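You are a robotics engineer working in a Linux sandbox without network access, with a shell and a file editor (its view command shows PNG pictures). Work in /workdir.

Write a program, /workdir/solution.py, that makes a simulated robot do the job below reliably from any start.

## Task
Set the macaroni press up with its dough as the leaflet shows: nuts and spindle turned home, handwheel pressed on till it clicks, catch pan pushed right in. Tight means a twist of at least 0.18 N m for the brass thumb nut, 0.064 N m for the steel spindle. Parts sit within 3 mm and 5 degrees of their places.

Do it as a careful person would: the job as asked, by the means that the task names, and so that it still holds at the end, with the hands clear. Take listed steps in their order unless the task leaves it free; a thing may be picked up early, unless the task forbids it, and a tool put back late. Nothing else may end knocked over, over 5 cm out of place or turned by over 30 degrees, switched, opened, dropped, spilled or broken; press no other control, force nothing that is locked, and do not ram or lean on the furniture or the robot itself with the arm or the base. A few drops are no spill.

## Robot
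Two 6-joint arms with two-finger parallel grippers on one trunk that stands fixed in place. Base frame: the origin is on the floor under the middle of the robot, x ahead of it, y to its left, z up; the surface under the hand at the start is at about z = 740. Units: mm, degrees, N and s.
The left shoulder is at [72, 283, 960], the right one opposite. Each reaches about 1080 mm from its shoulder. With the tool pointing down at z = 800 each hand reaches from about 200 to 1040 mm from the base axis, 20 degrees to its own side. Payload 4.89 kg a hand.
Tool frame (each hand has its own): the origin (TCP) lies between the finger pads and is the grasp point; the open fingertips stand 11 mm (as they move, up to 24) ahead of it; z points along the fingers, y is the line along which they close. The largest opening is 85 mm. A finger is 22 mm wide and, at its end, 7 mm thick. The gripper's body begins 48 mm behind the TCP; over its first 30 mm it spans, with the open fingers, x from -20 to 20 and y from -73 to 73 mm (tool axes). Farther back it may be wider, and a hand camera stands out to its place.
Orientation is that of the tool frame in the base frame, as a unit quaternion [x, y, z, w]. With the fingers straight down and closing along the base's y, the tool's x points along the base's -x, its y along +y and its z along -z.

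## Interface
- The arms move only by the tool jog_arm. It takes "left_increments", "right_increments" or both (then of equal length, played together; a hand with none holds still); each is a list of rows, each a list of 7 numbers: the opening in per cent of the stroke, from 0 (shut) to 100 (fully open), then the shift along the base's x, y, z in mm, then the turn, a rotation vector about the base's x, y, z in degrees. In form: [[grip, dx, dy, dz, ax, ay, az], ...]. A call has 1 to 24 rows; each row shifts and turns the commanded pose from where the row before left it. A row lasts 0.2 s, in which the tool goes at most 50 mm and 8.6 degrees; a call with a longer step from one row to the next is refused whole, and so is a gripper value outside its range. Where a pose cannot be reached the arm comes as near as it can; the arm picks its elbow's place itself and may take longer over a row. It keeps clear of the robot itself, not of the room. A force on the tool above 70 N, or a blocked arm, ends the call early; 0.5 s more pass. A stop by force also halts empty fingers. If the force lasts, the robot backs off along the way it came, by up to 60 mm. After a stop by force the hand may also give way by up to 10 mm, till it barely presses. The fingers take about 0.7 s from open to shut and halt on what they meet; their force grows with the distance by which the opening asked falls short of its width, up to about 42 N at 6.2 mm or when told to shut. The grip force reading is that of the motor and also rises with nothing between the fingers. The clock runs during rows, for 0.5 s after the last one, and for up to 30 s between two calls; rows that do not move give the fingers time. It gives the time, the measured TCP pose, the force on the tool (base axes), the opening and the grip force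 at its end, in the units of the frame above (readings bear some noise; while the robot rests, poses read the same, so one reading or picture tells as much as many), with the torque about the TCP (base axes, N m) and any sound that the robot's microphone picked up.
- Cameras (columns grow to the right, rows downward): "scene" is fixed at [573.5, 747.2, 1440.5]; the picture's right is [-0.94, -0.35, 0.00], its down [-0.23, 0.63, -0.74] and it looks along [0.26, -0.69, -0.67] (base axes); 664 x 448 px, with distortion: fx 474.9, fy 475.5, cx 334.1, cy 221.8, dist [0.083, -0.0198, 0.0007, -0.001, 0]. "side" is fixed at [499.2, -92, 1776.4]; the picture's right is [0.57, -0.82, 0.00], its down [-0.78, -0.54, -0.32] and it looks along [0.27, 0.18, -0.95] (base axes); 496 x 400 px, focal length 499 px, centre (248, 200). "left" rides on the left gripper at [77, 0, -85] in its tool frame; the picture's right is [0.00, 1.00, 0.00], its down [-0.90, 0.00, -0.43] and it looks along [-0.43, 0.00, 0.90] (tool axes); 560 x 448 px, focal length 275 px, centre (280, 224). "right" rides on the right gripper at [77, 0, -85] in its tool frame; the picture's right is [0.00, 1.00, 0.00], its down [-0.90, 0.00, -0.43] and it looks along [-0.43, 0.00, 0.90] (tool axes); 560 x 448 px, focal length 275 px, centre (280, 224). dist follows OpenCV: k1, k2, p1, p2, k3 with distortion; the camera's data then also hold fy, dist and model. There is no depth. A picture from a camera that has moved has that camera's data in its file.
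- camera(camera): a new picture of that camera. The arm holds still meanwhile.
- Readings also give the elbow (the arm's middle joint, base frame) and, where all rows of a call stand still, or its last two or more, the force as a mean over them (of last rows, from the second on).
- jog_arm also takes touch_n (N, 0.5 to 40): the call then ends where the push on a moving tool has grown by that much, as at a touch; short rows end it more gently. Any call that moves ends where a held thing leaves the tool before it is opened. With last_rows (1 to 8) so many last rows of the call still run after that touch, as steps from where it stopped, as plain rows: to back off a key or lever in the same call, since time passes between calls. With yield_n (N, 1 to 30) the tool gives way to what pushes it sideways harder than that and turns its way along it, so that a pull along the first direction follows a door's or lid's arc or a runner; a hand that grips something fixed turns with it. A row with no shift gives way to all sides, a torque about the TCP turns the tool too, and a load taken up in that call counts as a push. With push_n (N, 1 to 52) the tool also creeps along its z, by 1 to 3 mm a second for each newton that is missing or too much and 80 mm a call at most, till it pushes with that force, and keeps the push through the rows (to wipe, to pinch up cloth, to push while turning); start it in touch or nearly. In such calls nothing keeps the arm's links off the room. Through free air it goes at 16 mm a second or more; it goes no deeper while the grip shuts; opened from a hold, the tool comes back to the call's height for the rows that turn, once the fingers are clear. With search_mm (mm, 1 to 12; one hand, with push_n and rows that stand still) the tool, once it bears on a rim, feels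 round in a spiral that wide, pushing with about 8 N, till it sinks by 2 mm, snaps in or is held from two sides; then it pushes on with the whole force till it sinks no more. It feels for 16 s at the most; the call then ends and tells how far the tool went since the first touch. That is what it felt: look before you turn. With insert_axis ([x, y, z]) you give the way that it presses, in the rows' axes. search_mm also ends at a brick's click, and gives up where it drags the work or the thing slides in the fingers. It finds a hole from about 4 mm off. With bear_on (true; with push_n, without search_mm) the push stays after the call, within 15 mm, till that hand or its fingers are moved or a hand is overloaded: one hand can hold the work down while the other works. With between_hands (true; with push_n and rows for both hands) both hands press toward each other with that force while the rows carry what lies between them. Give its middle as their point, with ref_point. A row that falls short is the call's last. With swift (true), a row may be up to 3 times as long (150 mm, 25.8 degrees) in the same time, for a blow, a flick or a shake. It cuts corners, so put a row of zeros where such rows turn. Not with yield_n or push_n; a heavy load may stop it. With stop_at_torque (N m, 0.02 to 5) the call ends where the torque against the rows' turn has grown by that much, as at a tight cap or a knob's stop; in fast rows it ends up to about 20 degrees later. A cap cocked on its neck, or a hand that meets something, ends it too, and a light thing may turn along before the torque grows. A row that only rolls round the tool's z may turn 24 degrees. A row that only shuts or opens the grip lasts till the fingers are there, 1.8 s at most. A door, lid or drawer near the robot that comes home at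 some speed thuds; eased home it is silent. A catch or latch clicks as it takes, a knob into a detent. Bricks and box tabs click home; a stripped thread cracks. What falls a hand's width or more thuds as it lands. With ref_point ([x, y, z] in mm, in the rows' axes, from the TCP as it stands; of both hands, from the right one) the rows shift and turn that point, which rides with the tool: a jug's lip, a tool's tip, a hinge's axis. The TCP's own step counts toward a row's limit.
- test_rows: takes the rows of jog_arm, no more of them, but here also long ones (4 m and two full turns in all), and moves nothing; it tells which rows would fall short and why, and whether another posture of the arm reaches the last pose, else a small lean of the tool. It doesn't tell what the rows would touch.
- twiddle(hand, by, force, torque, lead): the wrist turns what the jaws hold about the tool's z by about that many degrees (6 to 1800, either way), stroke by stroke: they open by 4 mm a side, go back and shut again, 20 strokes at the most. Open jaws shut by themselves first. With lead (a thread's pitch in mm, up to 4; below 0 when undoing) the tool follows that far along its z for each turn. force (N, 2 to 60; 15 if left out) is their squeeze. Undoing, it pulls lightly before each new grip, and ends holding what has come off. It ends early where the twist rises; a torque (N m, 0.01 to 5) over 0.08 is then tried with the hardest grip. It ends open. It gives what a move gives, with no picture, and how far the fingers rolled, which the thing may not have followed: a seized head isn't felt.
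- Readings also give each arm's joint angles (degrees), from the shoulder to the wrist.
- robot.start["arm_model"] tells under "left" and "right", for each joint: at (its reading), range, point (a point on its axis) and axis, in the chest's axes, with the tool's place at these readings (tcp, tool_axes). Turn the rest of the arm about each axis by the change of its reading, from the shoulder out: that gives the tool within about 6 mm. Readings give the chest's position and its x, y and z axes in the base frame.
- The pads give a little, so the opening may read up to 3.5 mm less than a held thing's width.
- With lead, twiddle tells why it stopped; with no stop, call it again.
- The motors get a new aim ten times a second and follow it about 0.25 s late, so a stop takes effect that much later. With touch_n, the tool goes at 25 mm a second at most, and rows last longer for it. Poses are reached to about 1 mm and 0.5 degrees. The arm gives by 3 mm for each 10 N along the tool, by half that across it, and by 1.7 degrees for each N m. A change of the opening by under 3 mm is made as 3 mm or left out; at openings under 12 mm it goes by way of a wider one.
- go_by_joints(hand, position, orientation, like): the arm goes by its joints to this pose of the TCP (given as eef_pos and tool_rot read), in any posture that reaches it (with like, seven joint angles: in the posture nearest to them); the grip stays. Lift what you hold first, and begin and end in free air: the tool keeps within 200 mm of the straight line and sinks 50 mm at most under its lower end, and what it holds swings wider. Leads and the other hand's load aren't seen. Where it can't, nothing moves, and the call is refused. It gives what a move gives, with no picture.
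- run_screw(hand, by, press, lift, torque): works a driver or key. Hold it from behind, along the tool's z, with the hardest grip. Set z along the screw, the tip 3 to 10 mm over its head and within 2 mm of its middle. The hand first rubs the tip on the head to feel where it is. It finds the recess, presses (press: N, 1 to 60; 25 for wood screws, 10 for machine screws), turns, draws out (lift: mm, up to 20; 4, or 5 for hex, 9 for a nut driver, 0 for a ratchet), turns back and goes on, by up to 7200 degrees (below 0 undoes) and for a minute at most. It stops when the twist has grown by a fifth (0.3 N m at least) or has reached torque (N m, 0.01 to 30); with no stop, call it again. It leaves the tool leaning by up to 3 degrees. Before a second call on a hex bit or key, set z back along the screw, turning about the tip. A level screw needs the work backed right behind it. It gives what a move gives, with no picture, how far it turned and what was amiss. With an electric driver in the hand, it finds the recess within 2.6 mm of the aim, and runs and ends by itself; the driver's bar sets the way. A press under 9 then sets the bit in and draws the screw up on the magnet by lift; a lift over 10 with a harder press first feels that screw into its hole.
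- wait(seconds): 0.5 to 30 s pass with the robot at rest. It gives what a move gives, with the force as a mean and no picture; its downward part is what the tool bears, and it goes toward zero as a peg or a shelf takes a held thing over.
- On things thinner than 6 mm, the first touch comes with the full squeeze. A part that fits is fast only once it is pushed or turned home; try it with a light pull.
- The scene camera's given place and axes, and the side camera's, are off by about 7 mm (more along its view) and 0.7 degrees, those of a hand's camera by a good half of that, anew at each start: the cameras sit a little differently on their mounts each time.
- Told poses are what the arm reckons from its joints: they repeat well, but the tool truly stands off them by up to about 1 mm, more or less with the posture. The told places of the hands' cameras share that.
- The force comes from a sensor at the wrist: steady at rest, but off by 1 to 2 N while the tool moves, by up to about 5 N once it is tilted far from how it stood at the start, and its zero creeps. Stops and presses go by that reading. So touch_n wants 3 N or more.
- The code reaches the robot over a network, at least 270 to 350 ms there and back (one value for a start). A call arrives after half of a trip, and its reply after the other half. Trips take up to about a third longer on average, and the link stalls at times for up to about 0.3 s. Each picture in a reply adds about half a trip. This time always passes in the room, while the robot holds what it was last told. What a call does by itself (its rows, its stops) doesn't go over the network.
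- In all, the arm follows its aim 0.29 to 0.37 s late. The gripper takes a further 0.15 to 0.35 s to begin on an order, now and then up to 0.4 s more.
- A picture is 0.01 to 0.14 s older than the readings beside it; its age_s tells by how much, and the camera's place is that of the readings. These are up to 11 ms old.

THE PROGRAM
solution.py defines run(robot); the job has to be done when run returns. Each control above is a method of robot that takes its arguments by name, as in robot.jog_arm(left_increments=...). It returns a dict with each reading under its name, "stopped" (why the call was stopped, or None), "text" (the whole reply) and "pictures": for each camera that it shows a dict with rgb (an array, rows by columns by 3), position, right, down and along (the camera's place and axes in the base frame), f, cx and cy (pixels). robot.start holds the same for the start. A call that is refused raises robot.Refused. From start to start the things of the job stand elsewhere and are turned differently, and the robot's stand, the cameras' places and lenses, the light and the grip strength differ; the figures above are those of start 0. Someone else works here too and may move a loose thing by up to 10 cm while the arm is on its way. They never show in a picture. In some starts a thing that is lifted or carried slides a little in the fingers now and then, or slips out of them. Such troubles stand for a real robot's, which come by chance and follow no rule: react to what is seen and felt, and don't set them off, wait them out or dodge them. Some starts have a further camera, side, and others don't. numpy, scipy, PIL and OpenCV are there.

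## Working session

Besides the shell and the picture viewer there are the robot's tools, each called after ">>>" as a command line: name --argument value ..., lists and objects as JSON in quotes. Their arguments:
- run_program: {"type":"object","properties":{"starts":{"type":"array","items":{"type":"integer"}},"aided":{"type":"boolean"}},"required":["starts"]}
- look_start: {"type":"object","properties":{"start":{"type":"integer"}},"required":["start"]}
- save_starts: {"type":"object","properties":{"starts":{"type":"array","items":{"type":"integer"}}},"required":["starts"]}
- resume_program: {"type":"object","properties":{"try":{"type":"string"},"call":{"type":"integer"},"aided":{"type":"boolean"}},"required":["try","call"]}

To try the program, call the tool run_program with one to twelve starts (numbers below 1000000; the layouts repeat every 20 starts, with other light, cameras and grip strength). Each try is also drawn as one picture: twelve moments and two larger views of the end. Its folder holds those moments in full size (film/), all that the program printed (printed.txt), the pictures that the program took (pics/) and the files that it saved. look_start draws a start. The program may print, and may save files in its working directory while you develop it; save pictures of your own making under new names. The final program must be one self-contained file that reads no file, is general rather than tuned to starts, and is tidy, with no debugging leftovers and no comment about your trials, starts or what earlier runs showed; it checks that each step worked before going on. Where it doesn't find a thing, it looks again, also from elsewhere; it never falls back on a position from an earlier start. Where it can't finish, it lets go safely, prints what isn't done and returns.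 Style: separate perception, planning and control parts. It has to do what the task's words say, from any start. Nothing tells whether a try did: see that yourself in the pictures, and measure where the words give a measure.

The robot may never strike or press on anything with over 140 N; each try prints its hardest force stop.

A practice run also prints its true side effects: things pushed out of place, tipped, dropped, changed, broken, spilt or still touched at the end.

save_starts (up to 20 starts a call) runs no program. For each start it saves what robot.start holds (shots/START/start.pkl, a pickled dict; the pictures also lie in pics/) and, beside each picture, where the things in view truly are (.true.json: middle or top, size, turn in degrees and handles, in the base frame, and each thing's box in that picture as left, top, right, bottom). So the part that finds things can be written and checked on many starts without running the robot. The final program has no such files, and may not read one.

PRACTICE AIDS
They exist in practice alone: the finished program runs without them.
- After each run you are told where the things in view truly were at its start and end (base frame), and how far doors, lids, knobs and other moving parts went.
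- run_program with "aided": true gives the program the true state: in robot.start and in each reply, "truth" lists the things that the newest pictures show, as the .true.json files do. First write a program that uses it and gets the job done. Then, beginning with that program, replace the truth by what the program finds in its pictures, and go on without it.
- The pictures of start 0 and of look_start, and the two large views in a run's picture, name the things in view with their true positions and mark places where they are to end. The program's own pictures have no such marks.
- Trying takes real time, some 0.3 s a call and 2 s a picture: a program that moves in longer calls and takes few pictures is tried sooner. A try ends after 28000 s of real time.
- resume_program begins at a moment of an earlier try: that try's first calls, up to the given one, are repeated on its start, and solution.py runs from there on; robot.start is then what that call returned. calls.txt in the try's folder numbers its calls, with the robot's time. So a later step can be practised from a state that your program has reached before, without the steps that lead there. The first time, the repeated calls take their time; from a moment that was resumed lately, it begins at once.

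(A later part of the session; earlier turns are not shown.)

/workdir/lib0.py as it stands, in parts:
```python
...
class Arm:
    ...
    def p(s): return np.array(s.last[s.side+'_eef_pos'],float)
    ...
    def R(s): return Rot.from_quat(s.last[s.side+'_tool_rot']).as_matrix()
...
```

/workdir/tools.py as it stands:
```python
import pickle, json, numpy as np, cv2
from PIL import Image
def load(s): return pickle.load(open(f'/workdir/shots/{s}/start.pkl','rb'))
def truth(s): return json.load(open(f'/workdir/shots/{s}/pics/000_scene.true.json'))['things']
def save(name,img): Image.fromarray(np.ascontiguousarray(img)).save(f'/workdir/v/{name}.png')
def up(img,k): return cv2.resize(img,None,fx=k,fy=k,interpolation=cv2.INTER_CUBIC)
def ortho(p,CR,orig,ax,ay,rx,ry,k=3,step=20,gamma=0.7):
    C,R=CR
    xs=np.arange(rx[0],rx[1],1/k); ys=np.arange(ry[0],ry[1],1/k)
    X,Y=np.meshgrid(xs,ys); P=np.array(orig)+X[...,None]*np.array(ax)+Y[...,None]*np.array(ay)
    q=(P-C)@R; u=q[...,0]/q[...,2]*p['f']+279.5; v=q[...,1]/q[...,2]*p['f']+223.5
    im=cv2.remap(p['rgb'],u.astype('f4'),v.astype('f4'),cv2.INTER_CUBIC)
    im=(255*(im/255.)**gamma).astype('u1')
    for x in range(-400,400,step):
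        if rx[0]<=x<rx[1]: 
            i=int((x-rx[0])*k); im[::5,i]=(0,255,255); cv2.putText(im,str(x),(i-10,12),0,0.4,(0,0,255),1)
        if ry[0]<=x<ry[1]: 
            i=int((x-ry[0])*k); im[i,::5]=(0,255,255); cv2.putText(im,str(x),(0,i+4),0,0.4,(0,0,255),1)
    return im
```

View /workdir/start0/pics/000_scene.png

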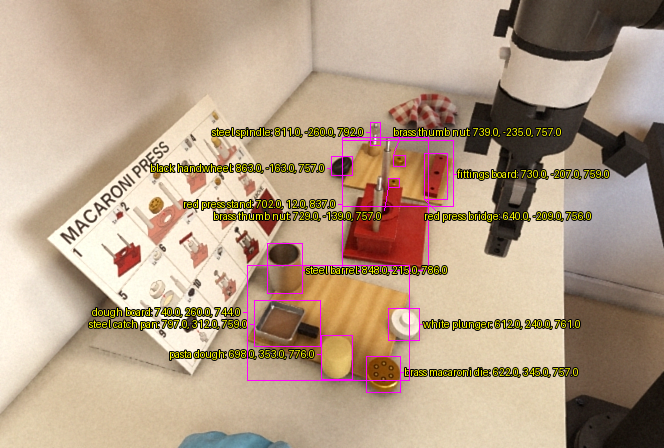

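```bash
cd /workdir; cat > ds.py <<'E'
import pickle, glob, numpy as np, cv2
from tools import save, up
RUNS={int(p.split('start')[1]):p for p in sorted(glob.glob('/workdir/runs/01[0-9]_start*')) if glob.glob(p+'/ex.pkl')}
def ld(s): return pickle.load(open(RUNS[s]+'/ex.pkl','rb'))
def sheet(ims,cols):
    ims=list(ims)
    while len(ims)%cols: ims.append(np.zeros_like(ims[0]))
    return np.vstack([np.hstack(ims[i:i+cols]) for i in range(0,len(ims),cols)])
E
python -c "
from ds import *
d=ld(24)
print(d.keys())
print(d['start']['truth'])
save('a',sheet([d[k]['rgb'] for k in ['left:survey0','left:survey1','left:survey2','left:stand0','left:stand1','left:stand2','right:survey0','right:survey1','right:survey2']],3))
print({k:v for k,v in d['left:survey0'].items() if k not in('rgb','truth')})
"
```

```text
dict_keys(['left:survey0', 'left:survey1', 'left:survey2', 'left:stand0', 'left:stand1', 'left:stand2', 'left:die_a', 'left:die_b', 'left:barrel_a', 'left:barrel_b', 'left:dough_a', 'left:dough_b', 'left:plunger_a', 'left:plunger_b', 'left:pan_a', 'left:pan_b', 'right:survey0', 'right:survey1', 'right:survey2', 'right:stand0', 'right:stand1', 'right:stand2', 'right:bridge_a', 'right:bridge_b', 'right:nut0_a', 'right:nut0_b', 'right:nut1_a', 'right:nut1_b', 'right:spindle_a', 'right:spindle_b', 'right:handwheel_a', 'right:handwheel_b', 'start'])
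[{'name': 'red press stand', 'centre': [653.0, 44.0, 837.0], 'size': [190.0, 160.0, 195.0], 'yaw': -97.0, 'tilt': 0, 'foot_top_z': [740.0, 935.0]}, {'name': 'brass macaroni die', 'centre': [610.0, 215.0, 757.0], 'size': [53.0, 53.0, 16.0], 'yaw': -90.0, 'tilt': 0, 'foot_top_z': [749.0, 765.0]}, {'name': 'steel barrel', 'centre': [798.0, 233.0, 786.0], 'size': [60.0, 60.0, 75.0], 'yaw': 90.0, 'tilt': 0, 'foot_top_z': [749.0, 824.0]}, {'name': 'pasta dough', 'centre': [655.0, 413.0, 764.0], 'size': [48.0, 48.0, 55.0], 'yaw': -7.0, 'tilt': 87, 'foot_top_z': [735.0, 793.0]}, {'name': 'white plunger', 'centre': [692.0, 215.0, 763.0], 'size': [52.0, 52.0, 29.0], 'yaw': -90.0, 'tilt': 0, 'foot_top_z': [749.0, 778.0]}, {'name': 'red press bridge', 'centre': [562.0, -217.0, 755.0], 'size': [160.0, 30.0, 14.0], 'yaw': 138.0, 'tilt': 7, 'foot_top_z': [740.0, 770.0]}, {'name': 'steel catch pan', 'centre': [790.0, 372.0, 756.0], 'size': [70.0, 105.0, 20.0], 'yaw': 180.0, 'tilt': 11, 'foot_top_z': [736.0, 776.0]}, {'name': 'brass thumb nut', 'centre': [697.0, -165.0, 757.0], 'size': [28.0, 28.0, 16.0], 'yaw': 37.0, 'tilt': 0, 'foot_top_z': [749.0, 765.0]}, {'name': 'brass thumb nut', 'centre': [680.0, -280.0, 757.0], 'size': [28.0, 28.0, 16.0], 'yaw': 21.0, 'tilt': 0, 'foot_top_z': [749.0, 765.0]}, {'name': 'steel spindle', 'centre': [770.0, -265.0, 792.0], 'size': [21.0, 24.0, 87.0], 'yaw': -90.0, 'tilt': 0, 'foot_top_z': [749.0, 836.0]}, {'name': 'black handwheel', 'centre': [780.0, -117.0, 762.0], 'size': [56.0, 56.0, 26.0], 'yaw': -173.0, 'tilt': 0, 'foot_top_z': [749.0, 775.0]}, {'name': 'dough board', 'centre': [690.0, 260.0, 744.0], 'size': [190.0, 240.0, 9.0], 'yaw': -90.0, 'tilt': 0, 'foot_top_z': [740.0, 749.0]}, {'name': 'fittings board', 'centre': [690.0, -210.0, 759.0], 'size':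 [190.0, 240.0, 39.0], 'yaw': -90.0, 'tilt': 0, 'foot_top_z': [740.0, 779.0]}, {'name': 'blue t-shirt', 'centre': [698.0, 604.0, 784.0], 'corners': [[610.0, 702.0, 742.0], [599.0, 561.0, 832.0], [808.0, 543.0, 761.0], [791.0, 702.0, 787.0]], 'top_z': 875.0, 'own_corners': [[809.0, 608.0, 743.0], [695.0, 605.0, 741.0], [798.0, 675.0, 741.0], [773.0, 545.0, 741.0]], 'lies_open': 0.12, 'neck': [575.0, 636.0, 743.0]}]
{'position': array([ 462.9,  344.6, 1115. ]), 'right': array([-7.e-04,  1.e+00,  3.e-04]), 'down': array([9.030e-01, 5.000e-04, 4.296e-01]), 'along': array([ 4.296e-01,  5.000e-04, -9.030e-01]), 'f': 275.4, 'cx': 280.0, 'cy': 224.0, 'age_s': 0.118, 'p': array([ 539.9,  343.9, 1030.2]), 'R': array([[-9.999980e-01, -1.999996e-03,  1.999996e-06],
       [-1.999996e-03,  9.999960e-01, -1.999996e-03],
       [ 1.999996e-06, -1.999996e-03, -9.999980e-01]]), 'side': 'left', 'w': 85.3}
```

View /workdir/v/a.png

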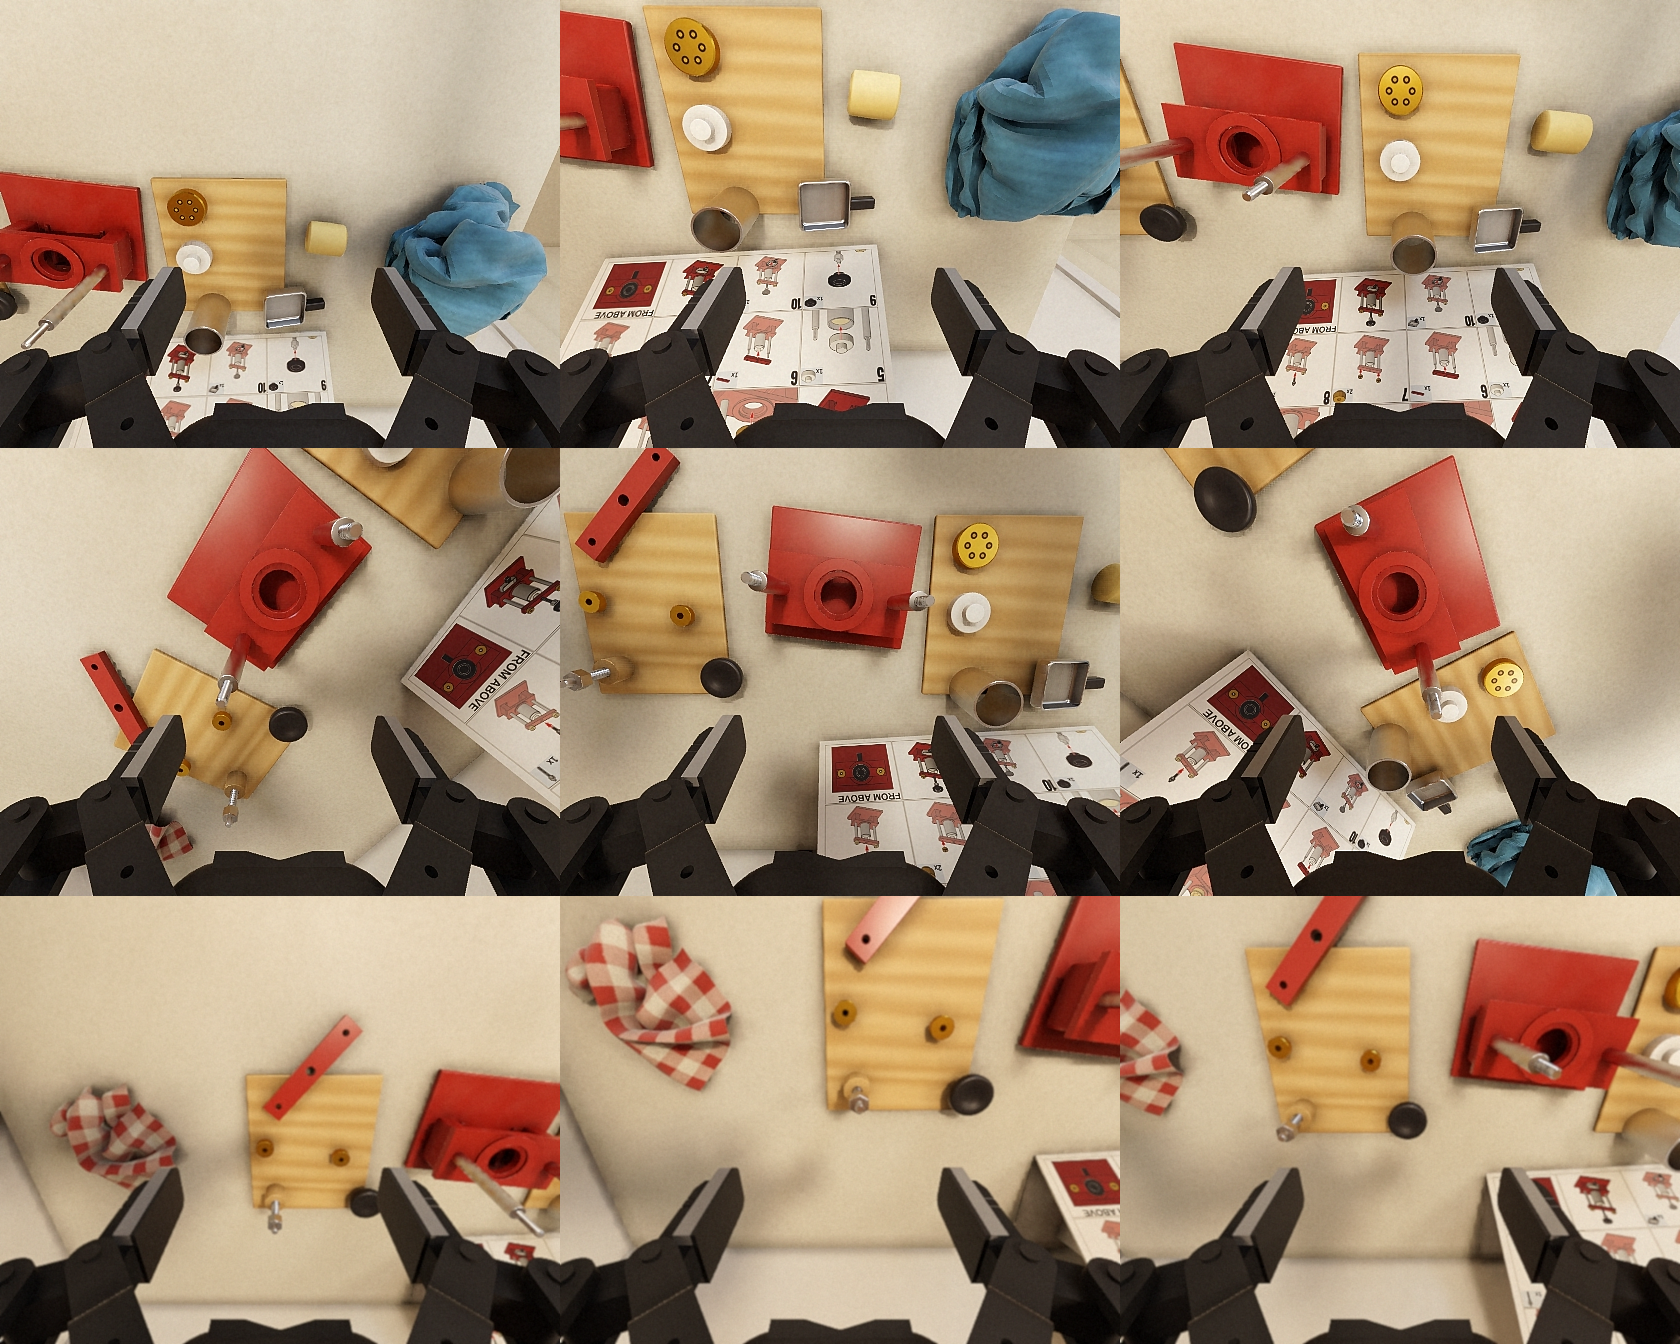

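```bash
cd /workdir; python -c "
from ds import *
from scipy.spatial.transform import Rotation as Rot
t=np.radians(25.52)
M=np.array([[0,-np.cos(t),-np.sin(t)],[1,0,0],[0,-np.sin(t),np.cos(t)]])
np.set_printoptions(precision=2,suppress=True)
for s in (24,26):
  d=ld(s)
  for k in d:
    if k=='start' or not ('stand' in k or 'survey' in k or '_a' in k): continue
    p=d[k]; Rc=np.c_[p['right'],p['down'],p['along']]; Rt=Rc@M.T; pt=p['position']-Rt@[77.1,0,-85.15]
    print(s,k,pt-p['p'],Rot.from_matrix(Rt@p['R'].T).as_rotvec(degrees=True),p['f'],p['cx'],p['cy'],p['age_s'])
  st=d['start']
  for side in ('left','right'):
    p=st['pictures'][side]; Rc=np.c_[p['right'],p['down'],p['along']]; Rt=Rc@M.T; pt=p['position']-Rt@[77.1,0,-85.15]
    print(side,pt-st[side+'_eef_pos'],Rot.from_matrix(Rt@Rot.from_quat(st[side+'_tool_rot']).as_matrix().T).as_rotvec(degrees=True), list(p.keys()))
print(st.keys())
ims=[]
for s in (0,23,24,27,29,31):
  d=ld(s); ims.append(up(d['left:stand1']['rgb'][20:260,150:420],2.4))
save('a',sheet(ims,3))
"
```

```text
24 left:survey0 [-0.02  0.77 -0.45] [ 0.13  0.08 -0.08] 275.4 280.0 224.0 0.118
24 left:survey1 [ 0.14  1.23 -0.2 ] [ 0.   -0.    0.01] 275.4 280.0 224.0 0.121
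24 left:survey2 [ 0.18  0.41 -0.25] [-0.08  0.08  0.04] 275.4 280.0 224.0 0.113
24 left:stand0 [ 0.05  0.94 -0.1 ] [-0.02  0.05  0.05] 275.4 280.0 224.0 0.114
24 left:stand1 [-0.09  1.14 -0.22] [ 0.03  0.18 -0.12] 275.4 280.0 224.0 0.108
24 left:stand2 [ 0.07  1.19 -0.59] [-0.02  0.14 -0.13] 275.4 280.0 224.0 0.126
24 left:die_a [0.14 1.3  0.14] [ 0.02 -0.04  0.  ] 275.4 280.0 224.0 0.124
24 left:barrel_a [ 0.26  1.01 -0.3 ] [-0.05  0.05  0.06] 275.4 280.0 224.0 0.125
24 left:dough_a [ 0.32  0.79 -0.38] [ 0.05  0.09 -0.09] 275.4 280.0 224.0 0.103
24 left:plunger_a [ 0.23  0.91 -0.01] [-0.02  0.   -0.03] 275.4 280.0 224.0 0.128
24 left:pan_a [ 0.36  1.24 -0.18] [-0.05 -0.02  0.02] 275.4 280.0 224.0 0.102
24 right:survey0 [ 1.51 -0.03  0.27] [-0.1   0.06 -0.04] 275.4 280.0 224.0 0.117
24 right:survey1 [ 1.11 -0.04  0.15] [ 0.01 -0.05 -0.04] 275.4 280.0 224.0 0.109
24 right:survey2 [1.41 0.27 0.47] [ 0.12  0.06 -0.03] 275.4 280.0 224.0 0.125
24 right:stand0 [1.32 0.46 0.62] [ 0.05  0.09 -0.02] 275.4 280.0 224.0 0.099
24 right:stand1 [0.63 0.33 0.75] [0.02 0.08 0.09] 275.4 280.0 224.0 0.113
24 right:stand2 [1.33 0.13 0.18] [ 0.16  0.09 -0.01] 275.4 280.0 224.0 0.11
24 right:bridge_a [1.52 0.22 0.25] [0.07 0.04 0.03] 275.4 280.0 224.0 0.098
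24 right:nut0_a [1.17 0.05 0.51] [-0.05  0.07 -0.02] 275.4 280.0 224.0 0.112
24 right:nut1_a [ 1.21 -0.    0.42] [ 0.1   0.05 -0.05] 275.4 280.0 224.0 0.102
24 right:spindle_a [1.42 0.15 0.21] [ 0.04 -0.02 -0.15] 275.4 280.0 224.0 0.113
24 right:handwheel_a [1.19 0.39 0.49] [-0.06  0.   -0.06] 275.4 280.0 224.0 0.098
left [ 0.06  0.97 -0.07] [0.01 0.09 0.04] ['position', 'right', 'down', 'along', 'f', 'cx', 'cy', 'age_s', 'rgb']
right [1.41 0.35 0.28] [-0.    0.06 -0.04] ['position', 'right', 'down', 'along', 'f', 'cx', 'cy', 'age_s', 'rgb']
26 left:survey0 [-0.01 -0.99 -0.44] [0.02 0.07 0.04] 275.4 280.0 224.0 0.032
26 left:survey1 [-0.25 -0.8  -0.3 ] [-0.08 -0.01  0.02] 275.4 280.0 224.0 0.034
26 left:survey2 [-0.31 -0.43 -0.36] [-0.22  0.08  0.02] 275.4 280.0 224.0 0.024
26 left:stand0 [-0.33 -0.79 -0.43] [-0.1   0.13  0.16] 275.4 280.0 224.0 0.023
26 left:stand1 [-0.21 -0.77 -0.07] [-0.03  0.19  0.03] 275.4 280.0 224.0 0.046
26 left:stand2 [-0.28 -0.74 -0.63] [-0.1   0.16 -0.01] 275.4 280.0 224.0 0.048
26 left:die_a [-0.1  -0.79 -0.23] [-0.09 -0.02  0.07] 275.4 280.0 224.0 0.032
26 left:barrel_a [-0.17 -1.01 -0.66] [-0.08  0.17  0.06] 275.4 280.0 224.0 0.027
26 left:dough_a [-0.16 -0.74 -0.21] [-0.07  0.08 -0.01] 275.4 280.0 224.0 0.038
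26 left:plunger_a [-0.15 -0.78 -0.18] [-0.04  0.05  0.01] 275.4 280.0 224.0 0.049
26 left:pan_a [-0.1  -0.66 -0.05] [-0.11  0.11 -0.32] 275.4 280.0 224.0 0.034
26 right:survey0 [-0.81 -0.07  0.34] [-0.1   0.12  0.06] 275.4 280.0 224.0 0.034
26 right:survey1 [-1.09 -0.19  0.15] [-0.07 -0.05 -0.03] 275.4 280.0 224.0 0.047
26 right:survey2 [-0.76 -0.22  0.  ] [0.04 0.15 0.07] 275.4 280.0 224.0 0.046
26 right:stand0 [-0.82  0.01  0.17] [-0.01  0.07 -0.03] 275.4 280.0 224.0 0.035
26 right:stand1 [-0.8  -0.07  0.07] [-0.06  0.12  0.14] 275.4 280.0 224.0 0.024
26 right:stand2 [-1.08  0.03  0.19] [0.01 0.1  0.  ] 275.4 280.0 224.0 0.037
26 right:bridge_a [-0.77  0.03  0.19] [-0.11  0.05  0.08] 275.4 280.0 224.0 0.045
26 right:nut0_a [-1.07  0.11 -0.08] [-0.07  0.02  0.05] 275.4 280.0 224.0 0.046
26 right:nut1_a [-0.72 -0.15  0.01] [-0.09  0.15  0.02] 275.4 280.0 224.0 0.044
26 right:spindle_a [-0.92  0.02  0.14] [-0.08  0.13  0.07] 275.4 280.0 224.0 0.035
26 right:handwheel_a [-0.85  0.03  0.12] [-0.1   0.05 -0.04] 275.4 280.0 224.0 0.017
left [-0.42 -0.9  -0.47] [-0.09  0.08  0.03] ['position', 'right', 'down', 'along', 'f', 'cx', 'cy', 'age_s', 'rgb']
right [-0.67  0.28  0.19] [-0.08  0.16  0.07] ['position', 'right', 'down', 'along', 'f', 'cx', 'cy', 'age_s', 'rgb']
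dict_keys(['stopped', 'text', 'time_s', 'left_eef_pos', 'left_tool_rot', 'left_contact_force', 'left_moment', 'left_gripper_width', 'left_finger_force', 'left_joint angles', 'left_elbow', 'right_eef_pos', 'right_tool_rot', 'right_contact_force', 'right_moment', 'right_gripper_width', 'right_finger_force', 'right_joint angles', 'right_elbow', 'chest position', 'chest axes', 'truth', 'pictures', 'arm_model'])
```

View /workdir/v/a.png

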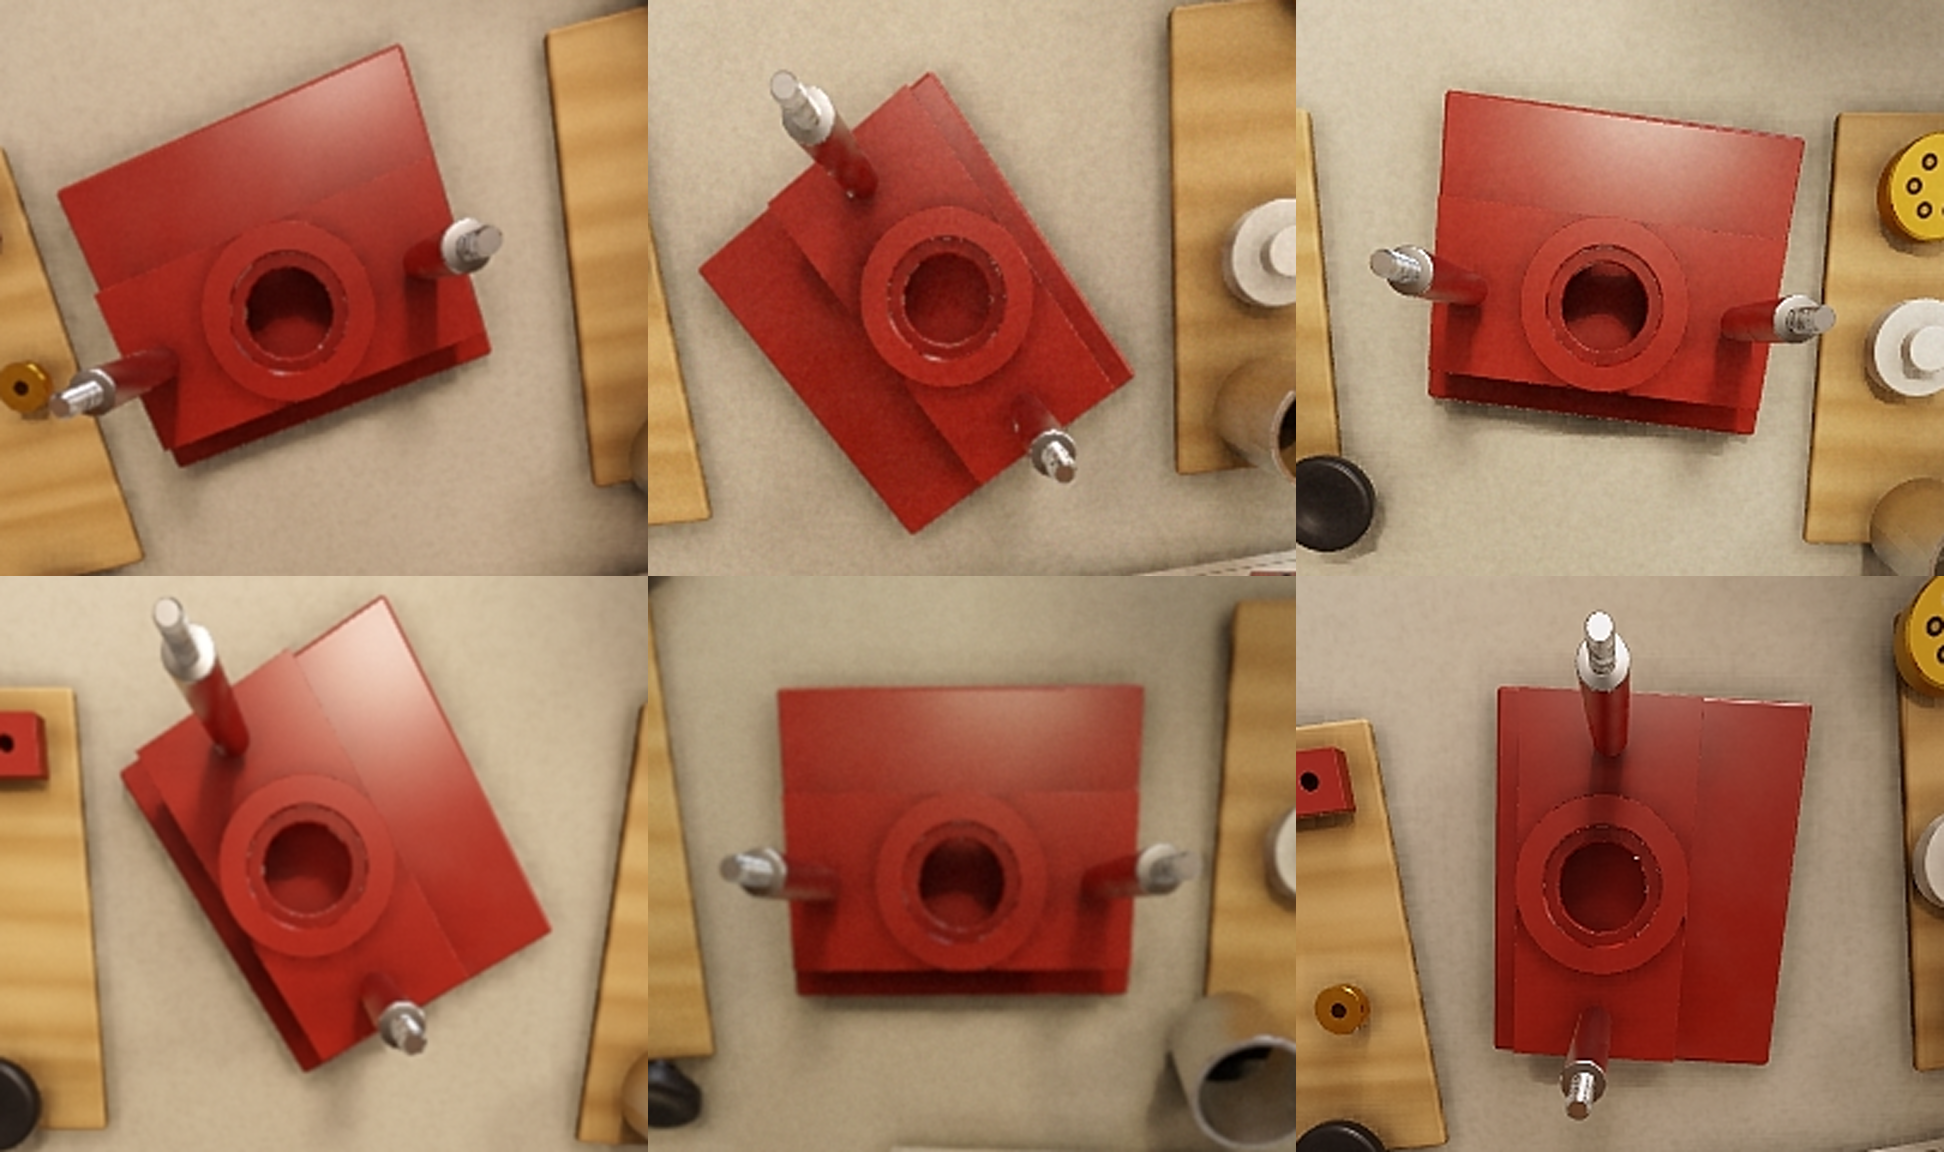

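```bash
mkdir -p /workdir/src; cd /workdir; cat > src/a_geometry.py <<'E'
"""Sets up the macaroni press as its leaflet shows.

The file has four parts: geometry (shapes of the things and of the hand), perception (model edges
fitted to the hand cameras' pictures), planning (choice of grasps that touch nothing else) and
control (arm moves and the steps of the job). Units: mm, degrees, N; poses are in the base frame.
"""
from dataclasses import dataclass, field

import cv2
import numpy as np
from scipy import ndimage
from scipy.spatial.transform import Rotation

# ======================================================================================
# Geometry
# ======================================================================================

TABLE = 740.0
UP = np.array([0.0, 0.0, 1.0])


def unit(v):
    v = np.asarray(v, float)
    return v / np.maximum(np.linalg.norm(v, axis=-1, keepdims=True), 1e-9)


def turn(vector):
    """Rotation matrix of a rotation vector in degrees."""
    return Rotation.from_rotvec(np.asarray(vector, float), degrees=True).as_matrix()


def turn_between(start, end):
    """Rotation vector, in degrees, that takes one orientation into another."""
    return Rotation.from_matrix(end @ start.T).as_rotvec(degrees=True)


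def wrap(angle, period=360.0):
    return (angle + period / 2) % period - period / 2


def pointing_down(yaw=0.0, lean=0.0):
    """Tool orientation. At yaw 0 the camera is on the robot's side; lean > 0 swings the body over it."""
    return turn(UP * yaw) @ turn([0, -lean, 0]) @ np.diag([-1.0, 1.0, -1.0])


@dataclass
class Pose:
    p: np.ndarray
    R: np.ndarray = field(default_factory=lambda: np.eye(3))

    def __post_init__(self):
        self.p = np.array(self.p, float)

    def __call__(self, points):
        return np.asarray(points, float) @ self.R.T + self.p

    def __matmul__(self, other):
        return Pose(self(other.p), self.R @ other.R)

    def inverse(self):
        return Pose(-self.R.T @ self.p, self.R.T)

    def shifted(self, by):
        return Pose(self.p + by, self.R)

    @property
    def axis(self):
        return self.R[:, 2]

    @property
    def yaw(self):
        return np.degrees(np.arctan2(self.R[1, 0], self.R[0, 0]))

    @property
    def tilt(self):
        return np.degrees(np.arccos(np.clip(self.R[2, 2], -1, 1)))


class Shape:
    """A body of boxes and round pieces along its z axis, with the edges that show in pictures."""

    def __init__(self, spacing=3.0):
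        self.spacing = spacing
        self.boxes, self.rounds, self.outlines = [], [], []
        self.points, self.tangents = np.zeros((0, 3)), np.zeros((0, 3))
        self.tags = np.zeros(0, int)

    def _add(self, points, tangents):
        self.points = np.vstack([self.points, points])
        self.tangents = np.vstack([self.tangents, np.broadcast_to(tangents, points.shape)])
        self.tags = np.r_[self.tags, np.full(len(points), self.tags.max(initial=-1) + 1)]
        return self

    def _stations(self, length):
        count = max(2, int(length / self.spacing))
        return ((np.arange(count) + 0.5) / count)[:, None]

    def line(self, start, end):
        start, end = np.array(start, float), np.array(end, float)
        return self._add(start + self._stations(np.linalg.norm(end - start)) * (end - start), unit(end - start))

    def polygon(self, corners, z):
        for start, end in zip(corners, np.roll(corners, -1, axis=0)):
            self.line([*start, z], [*end, z])
        return self

    def rectangle(self, x, y, z):
        return self.polygon([(x[0], y[0]), (x[1], y[0]), (x[1], y[1]), (x[0], y[1])], z)

    def circle(self, radius, z, at=(0, 0)):
        angle = 2 * np.pi * self._stations(max(2 * np.pi * radius, 12 * self.spacing))[:, 0]
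        cos, sin, zero = np.cos(angle), np.sin(angle), 0 * angle
        return self._add(np.c_[at[0] + radius * cos, at[1] + radius * sin, zero + z], np.c_[-sin, cos, zero])

    def box(self, x, y, z, edges=True):
        self.boxes.append(np.array([x, y, z], float).T)
        if edges:
            self.rectangle(x, y, z[0]).rectangle(x, y, z[1])
        return self

    def round(self, radius, z, at=(0, 0), top_radius=None, rims=(0, 1), outline=True):
        radii = (radius, radius if top_radius is None else top_radius)
        self.rounds.append((np.array(at, float), radii, z))
        if outline:
            self.outlines.append(self.rounds[-1])
        for end in rims:
            self.circle(radii[end], z[end], at)
        return self

    def hides(self, points, eye, margin=-0.3):
        """Which points the body hides from the eye (all in the body's frame)."""
        ray = eye - points
        ray = np.where(np.abs(ray) < 1e-9, 1e-9, ray)
        hidden = np.zeros(len(points), bool)
        for low, high in self.boxes:
            a, b = (low - margin - points) / ray, (high + margin - points) / ray
            hidden |= np.maximum(np.minimum(a, b).max(1), 0) < np.minimum(np.maximum(a, b).min(1), 1)
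        for at, radii, z in self.rounds:
            a, b = (z[0] - margin - points[:, 2]) / ray[:, 2], (z[1] + margin - points[:, 2]) / ray[:, 2]
            enter, leave = np.maximum(np.minimum(a, b), 0), np.minimum(np.maximum(a, b), 1)
            offset, flat = points[:, :2] - at, ray[:, :2]
            nearest = np.clip(-(offset * flat).sum(1) / (flat * flat).sum(1), enter, leave)
            radius = np.interp(points[:, 2] + nearest * ray[:, 2], z, radii)
            hidden |= (enter < leave) & (np.linalg.norm(offset + nearest[:, None] * flat, axis=1) < radius + margin)
        return hidden

    def edges(self, eye):
        """Points and directions of the edges that show from the eye (in the body's frame)."""
        points, tangents, tags = [self.points], [self.tangents], [self.tags]
        for i, (at, radii, z) in enumerate(self.outlines):
            way = eye[:2] - at
            reach = np.interp(eye[2], z, radii) if radii[0] == radii[1] else \
                radii[0] + (radii[1] - radii[0]) * (eye[2] - z[0]) / (z[1] - z[0])
            if np.linalg.norm(way) < abs(reach) + 1:
                continue
            for spread in np.arccos(reach / np.linalg.norm(way)) * np.array([-1, 1]):
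                angle = np.arctan2(way[1], way[0]) + spread
                low, high = (np.r_[at + r * np.array([np.cos(angle), np.sin(angle)]), h] for r, h in zip(radii, z))
                points.append(low + self._stations(z[1] - z[0]) * (high - low))
                tangents.append(np.broadcast_to(unit(high - low), points[-1].shape))
                tags.append(np.full(len(points[-1]), 100 + i))
        points, tangents, tags = np.vstack(points), np.vstack(tangents), np.concatenate(tags)
        seen = ~self.hides(points, eye)
        self.last_tags = tags[seen]
        return points[seen], tangents[seen]


def finger_reach(width):
    """How far the fingertips stand ahead of the TCP at an opening."""
    return np.sqrt(57.09 ** 2 - (width / 2 - 5) ** 2) - 32.54


def finger_hulls(width):
    """Corner sets, in the tool frame, of convex pieces that cover the fingers and their linkage."""
    tip, y = finger_reach(width), width / 2
    pieces = [(11.5, [(y, tip), (y + 8, tip), (y + 15, tip - 38), (y, tip - 38)]),
              (14.5, [(y - 2, tip - 37), (y + 15, tip - 37), (y + 21, tip - 56), (y - 2, tip - 50)]),
              (20.0, [(y - 2, tip - 38), (y + 12, tip - 44), (19, -90), (6, -80)]),
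              (14.0, [(y + 8, tip - 44), (y + 21, tip - 52), (0.13 * width + 62, -72), (0.13 * width + 62, -95),
                      (30, -100)])]
    return [np.array([(x * half, side * across, z) for x in (-1, 1) for across, z in corners])
            for half, corners in pieces for side in (-1, 1)]
E
cat > src/b_perception.py <<'E'


# ======================================================================================
# Perception
# ======================================================================================

NOMINAL_MOUNT = Pose([77.1, 0.0, -85.15], turn([0, -25.52, 0]) @ turn([0, 0, 90]))


class Camera:
    """A hand camera: where it sits on the tool, as far as that is known."""

    def __init__(self):
        self.mount = NOMINAL_MOUNT


def told_tool_pose(picture):
    axes = np.column_stack([picture["right"], picture["down"], picture["along"]])
    return Pose(picture["position"], Rotation.from_matrix(axes).as_matrix()) @ NOMINAL_MOUNT.inverse()


class View:
    """A picture with the tool pose that it was taken from."""

    def __init__(self, picture, camera, width):
        self.camera = camera
        self.tool = told_tool_pose(picture)
        self.f, self.centre = picture["f"], np.array([picture["cx"], picture["cy"]]) - 0.5
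        self.rgb = picture["rgb"]
        self.image = cv2.GaussianBlur(self.rgb.astype(np.float32), (0, 0), 0.6)
        self.free = self._unhidden_by_hand(width)

    @property
    def eye(self):
        return self.tool @ self.camera.mount

    def _unhidden_by_hand(self, width):
        hand = np.zeros(self.rgb.shape[:2], np.uint8)
        for corners in finger_hulls(width):
            ahead = self.camera.mount.inverse()(corners)
            pixels = ahead[:, :2] / np.maximum(ahead[:, 2:], 5) * self.f + self.centre
            cv2.fillConvexPoly(hand, cv2.convexHull(pixels.astype(np.int32)), 1)
        hand[-55:] = hand[0] = hand[:, 0] = hand[:, -1] = 1
        return cv2.dilate(hand, np.ones((9, 9), np.uint8)) == 0

    def project(self, points):
        ahead = self.eye.inverse()(points)
        return ahead[..., :2] / np.maximum(ahead[..., 2:], 1) * self.f + self.centre

    def shows(self, pixels):
        size = np.array(self.free.shape[::-1])
        index = np.clip(np.rint(pixels), 0, size - 1).astype(int)
        return self.free[index[..., 1], index[..., 0]]

    def sample(self, pixels, image=None):
        """Interpolated values at a two-dimensional array of pixels."""
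        return cv2.remap(self.image if image is None else image, pixels.astype(np.float32), None,
                         cv2.INTER_LINEAR, borderMode=cv2.BORDER_REPLICATE)

    def on_plane(self, pixels, z):
        """Where the rays through pixels meet a level plane."""
        eye = self.eye
        pixels = np.asarray(pixels, float)
        rays = np.concatenate([(pixels - self.centre) / self.f, np.ones_like(pixels[..., :1])], -1) @ eye.R.T
        return eye.p + rays * (z - eye.p[2]) / np.minimum(rays[..., 2:], -1e-3)


def expected_edges(view, shape, pose, covers=()):
    """Edge points of a placed shape that a view should show, their pixels and the edges' normals there."""
    eye = view.eye.p
    points, tangents = shape.edges(pose.inverse()(eye))
    points, tangents = pose(points), tangents @ pose.R.T
    pixels = view.project(points)
    seen = view.shows(pixels)
    for cover, at in covers:
        seen &= ~cover.hides(at.inverse()(points), at.inverse()(eye), margin=1.0)
    along = unit(view.project(points + 0.5 * tangents) - pixels)
    shape.last_tags = shape.last_tags[seen]
    return points[seen], pixels[seen], np.c_[-along[:, 1], along[:, 0]][seen]


def nearest_edges(view, pixels, normals, reach):
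    """Looks along each normal for the picture's edge; gives its offset in pixels and how clear it is."""
    steps = np.arange(-np.ceil(reach) - 2, np.ceil(reach) + 2.1, 0.5)
    line = pixels[:, None] + steps[None, :, None] * normals[:, None]
    aside = np.c_[normals[:, 1], -normals[:, 0]][:, None]
    profile = sum(view.sample(line + shift * aside) for shift in (-1, 0, 1)) / 3
    slope = np.linalg.norm(profile[:, 2:] - profile[:, :-2], axis=2)
    before, here, after, steps = slope[:, :-2], slope[:, 1:-1], slope[:, 2:], steps[2:-2]
    merit = np.sqrt(here) * np.exp(-(steps / reach) ** 2) * (here >= before) * (here > after)
    rows, best = np.arange(len(pixels)), merit.argmax(1)
    before, here, after = before[rows, best], here[rows, best], after[rows, best]
    offset = steps[best] + 0.25 * (before - after) / np.minimum(before - 2 * here + after, -1e-6)
    clear = np.where(merit[rows, best] > 0, here ** 2 / (here ** 2 + 10.0 ** 2), 0)
    return np.where(clear > 0, offset, 0), clear


def fit(views, shape, pose, slack, reaches=(6, 4, 3, 2, 2, 1.5, 1.5), covers=(), camera=None):
    """Moves a shape until its edges lie on those of the pictures.

    slack tells how far the pose may stray along and about x, y and z. With a camera, its mount is
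    fitted too. Gives the pose and the share of the expected edges that was found.
    """
    guess, support = pose, 0.0
    stiffness = 1 / np.r_[slack[:3], np.radians(slack[3:]), [4.0] * 3, np.radians([0.5] * 3)] ** 2
    size = 12 if camera else 6
    for reach in reaches:
        rows, offsets, clarity = [], [], []
        for view in views:
            points, pixels, normals = expected_edges(view, shape, pose, covers)
            if not len(points):
                continue
            offset, clear = nearest_edges(view, pixels, normals, reach)
            eye = view.eye
            ahead = eye.inverse()(points)
            pull = np.c_[normals, -(normals * ahead[:, :2]).sum(1) / ahead[:, 2]] * view.f / ahead[:, 2:] @ eye.R.T
            rows.append(np.c_[pull, np.cross(points - pose.p, pull),
                              -pull @ view.tool.R, -np.cross(points - eye.p, pull) @ view.tool.R])
            offsets.append(offset)
            clarity.append(clear)
        if not rows:
            return pose, 0.0
        jacobian, offset, clear = np.vstack(rows)[:, :size], np.concatenate(offsets), np.concatenate(clarity)
        support = np.mean(clear * np.exp(-offset ** 2 / 2))
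        strayed = np.r_[pose.p - guess.p, np.radians(turn_between(guess.R, pose.R))]
        if camera:
            strayed = np.r_[strayed, camera.mount.p - NOMINAL_MOUNT.p,
                            np.radians(turn_between(NOMINAL_MOUNT.R, camera.mount.R))]
        step = np.zeros(size)
        for scale in (0.6 * reach, 0.4 * reach, 0.3 * reach):
            weight = clear / (1 + ((offset - jacobian @ step) / scale) ** 2) / max(1, reach / 2) ** 2
            step = np.linalg.solve(jacobian.T * weight @ jacobian + np.diag(stiffness[:size]),
                                   jacobian.T @ (weight * offset) - stiffness[:size] * strayed)
        pose = Pose(pose.p + step[:3], turn(np.degrees(step[3:6])) @ pose.R)
        if camera:
            camera.mount = Pose(camera.mount.p + step[6:9], turn(np.degrees(step[9:])) @ camera.mount.R)
    return pose, support
E
cat > dev.py <<'E'
import glob
for f in sorted(glob.glob('/workdir/src/[a-z]_*.py')): exec(compile(open(f).read(),f,'exec'))
from ds import *
np.set_printoptions(precision=2,suppress=True,linewidth=170)
def tru(d,n,key='start'):
    return [t for t in d[key]['truth'] if t['name'].endswith(n)]
def stand_true(d):
    t=tru(d,'stand')[0]; R=turn(UP*t['yaw']); return Pose(np.r_[t['centre'][:2],TABLE]+20*R[:,1],R)
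def draw(view,items,k=3,crop=None,pad=15,size=None):
    im=up(view.rgb,k).copy(); allp=[]
    for shape,pose in items:
        P,px,n=expected_edges(view,shape,pose); allp.append(px)
        for q in px: cv2.circle(im,tuple(((q+0.5)*k*4-2).astype(int)),3,(0,255,255),-1,cv2.LINE_AA,2)
    if size:
        a=np.vstack(allp); c=(a.min(0)+a.max(0))/2*k if len(a) else np.array([280,224])*k
        return cv2.getRectSubPix(im,(size,size),tuple(map(float,c)))
    return im
E
cat > t1.py <<'E'
from dev import *
def stand_shape():
    s=Shape(4)
    s.box((-95,95),(-100,60),(0,14))
    s.box((-83,83),(-40,40),(56,66))
    s.round(40,(66,70),rims=(1,),outline=False).circle(27.5,70).circle(21,66.)
    for x in (-64,64):
        s.round(8,(66,168),at=(x,0),rims=(1,)); s.round(4,(168,195),at=(x,0),rims=(1,))
        s.box(sorted((x/64*50,x/64*75)),(-35,35),(14,56),edges=False)
    return s
S=stand_shape()
from collections import defaultdict
res=defaultdict(list); ims=[]
for s in RUNS:
    d=ld(s)
    for side in ('left','right'):
        cam=Camera(); V=[View(d[f'{side}:stand{i}'],cam,85) for i in range(3)]
        T=stand_true(d)
        P,sup=fit(V,S,T,[10,10,0.5,0.05,0.05,5],reaches=(10,8,6,4,3,2,2,1.5,1.5,1.5),camera=cam)
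        print(s,side,P.p-T.p,round(wrap(P.yaw-T.yaw),2),round(sup,2),cam.mount.p-NOMINAL_MOUNT.p,turn_between(NOMINAL_MOUNT.R,cam.mount.R))
        for v in V:
            pts,px,n=expected_edges(v,S,P); o,c=nearest_edges(v,px,n,2.5)
            dist=np.linalg.norm(pts-v.eye.p,axis=1)
            for t,oo,cc,dd in zip(S.last_tags,o,c,dist): res[t].append((oo*dd/275,cc))
        if s in (24,27) and side=='left': ims+=[draw(v,[(S,P)],size=640) for v in V]
for t in sorted(res):
    a=np.array(res[t]); g=a[a[:,1]>0.5,0]
    print(t,S.points[S.tags==t].mean(0) if t<100 else '',len(a),len(g),np.percentile(g,[25,50,75]) if len(g) else '')
save('a',sheet(ims,3))
E
time python t1.py
```

```text
0 left [-0.52 -0.67 -0.74] -0.38 0.67 [ 2.46  5.34 -7.02] [-0.27  0.03  0.02]
0 right [0.32 0.41 0.08] 0.29 0.75 [ 4.38 -1.58 -3.63] [0.23 0.59 0.09]
1 left [ 0.16 -0.51 -0.45] 0.04 0.71 [-0.34 -1.19  0.18] [ 0.03 -0.09 -0.18]
1 right [ 0.32  0.76 -0.2 ] 0.01 0.6 [-1.48  0.97  2.19] [ 0.2  -0.28  0.2 ]
23 left [ 0.7   0.54 -0.28] -0.49 0.71 [-1.8   2.99 -5.68] [-0.38 -0.19  0.11]
23 right [ 0.86 -1.26 -0.86] 0.16 0.61 [ 3.13 -0.24 -6.69] [ 0.42 -0.07  0.18]
24 left [-0.58  1.55 -0.66] -0.06 0.75 [ 0.54  0.01 -7.02] [-0.23  0.11 -0.  ]
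24 right [ 0.09  0.51 -0.25] 0.32 0.58 [-0.17  0.54 -2.33] [ 0.17 -0.06  0.16]
25 left [-1.19 -0.45 -0.33] -0.26 0.75 [ 0.08  2.34 -6.67] [-0.12  0.15  0.35]
25 right [ 0.17  0.33 -0.1 ] -0.27 0.57 [ 2.14 -2.22 -4.47] [-0.38 -0.07 -0.01]
26 left [-0.99 -1.53 -0.25] -0.36 0.68 [ 2.33 -3.52  0.1 ] [0.23 0.22 0.09]
26 right [-1.37  0.   -0.51] 0.49 0.7 [-0.43  1.21 -0.8 ] [ 0.04 -0.4   0.26]
27 left [ 0.52  0.57 -0.75] -0.36 0.65 [-6.23  4.59  2.62] [0.39 0.18 0.29]
27 right [ 1.27 -0.26 -0.2 ] -0.54 0.67 [-4.29  0.1   1.5 ] [-0.07 -0.3   0.13]
28 left [ 0.01 -0.55 -0.89] 0.11 0.66 [-4.86 -2.2  -0.42] [-0.2  -0.22 -0.07]
28 right [-0.29  0.19 -0.4 ] 0.66 0.75 [-2.96 -7.29 -0.4 ] [-0.08  0.05 -0.09]
29 left [-1.2   0.15 -0.91] 0.23 0.58 [ 0.58  0.43 -0.31] [ 0.18 -0.05  0.06]
29 right [-0.17  0.94 -0.69] 0.22 0.64 [ 0.47  1.2  -4.48] [0.12 0.12 0.12]
30 left [ 0.77  0.66 -0.39] 0.3 0.75 [ 1.05 -1.19 -4.66] [-0.12  0.06  0.04]
30 right [ 0.24 -0.55 -0.39] -0.01 0.71 [-4.07 -4.35  2.92] [0.19 0.22 0.1 ]
31 left [-0.02  0.77 -0.32] -0.62 0.72 [ 0.59  2.08 -4.97] [ 0.36 -0.1   0.2 ]
31 right [ 0.51  1.66 -0.19] -0.48 0.68 [-2.22 -1.92 -3.68] [-0.15 -0.07 -0.18]
4 [  -0. -100.   14.] 3023 3022 [-0.31 -0.14  0.  ]
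5 [ 95. -20.  14.] 1555 1554 [-0.33 -0.1   0.05]
6 [ 0. 60. 14.] 3102 3102 [-0.48 -0.29 -0.13]
7 [-95. -20.  14.] 1459 1455 [-0.28 -0.07  0.12]
8 [ -0. -40.  56.] 531 297 [0.01 0.36 0.62]
10 [ 0. 40. 56.] 492 440 [0.04 0.28 0.52]
12 [ -0. -40.  66.] 2610 1083 [0.1  0.46 0.66]
13 [83.  0. 66.] 946 866 [-0.64 -0.34  0.18]
14 [ 0. 40. 66.] 2588 1890 [0.23 0.54 0.86]
15 [-83.   0.  66.] 972 906 [-0.51 -0.23  0.08]
16 [ 0. -0. 70.] 4092 3000 [-0.11  0.13  0.43]
17 [-0.  0. 70.] 2838 2675 [-0.32  0.21  0.54]
19 [-64.   0. 168.] 658 644 [-0.76 -0.28  0.27]
20 [-64.   0. 195.] 792 726 [-0.36  0.11  0.51]
21 [ 64.   0. 168.] 652 638 [-0.8  -0.36  0.22]
22 [ 64.   0. 195.] 792 744 [-0.43  0.03  0.38]
100  3300 2442 [-0.28  0.05  0.39]
101  792 768 [-0.29 -0.05  0.21]
102  3300 2645 [-0.34 -0.    0.3 ]
103  792 768 [-0.29  0.01  0.23]
real	0m3.493s
user	0m3.540s
sys	0m0.125s
```

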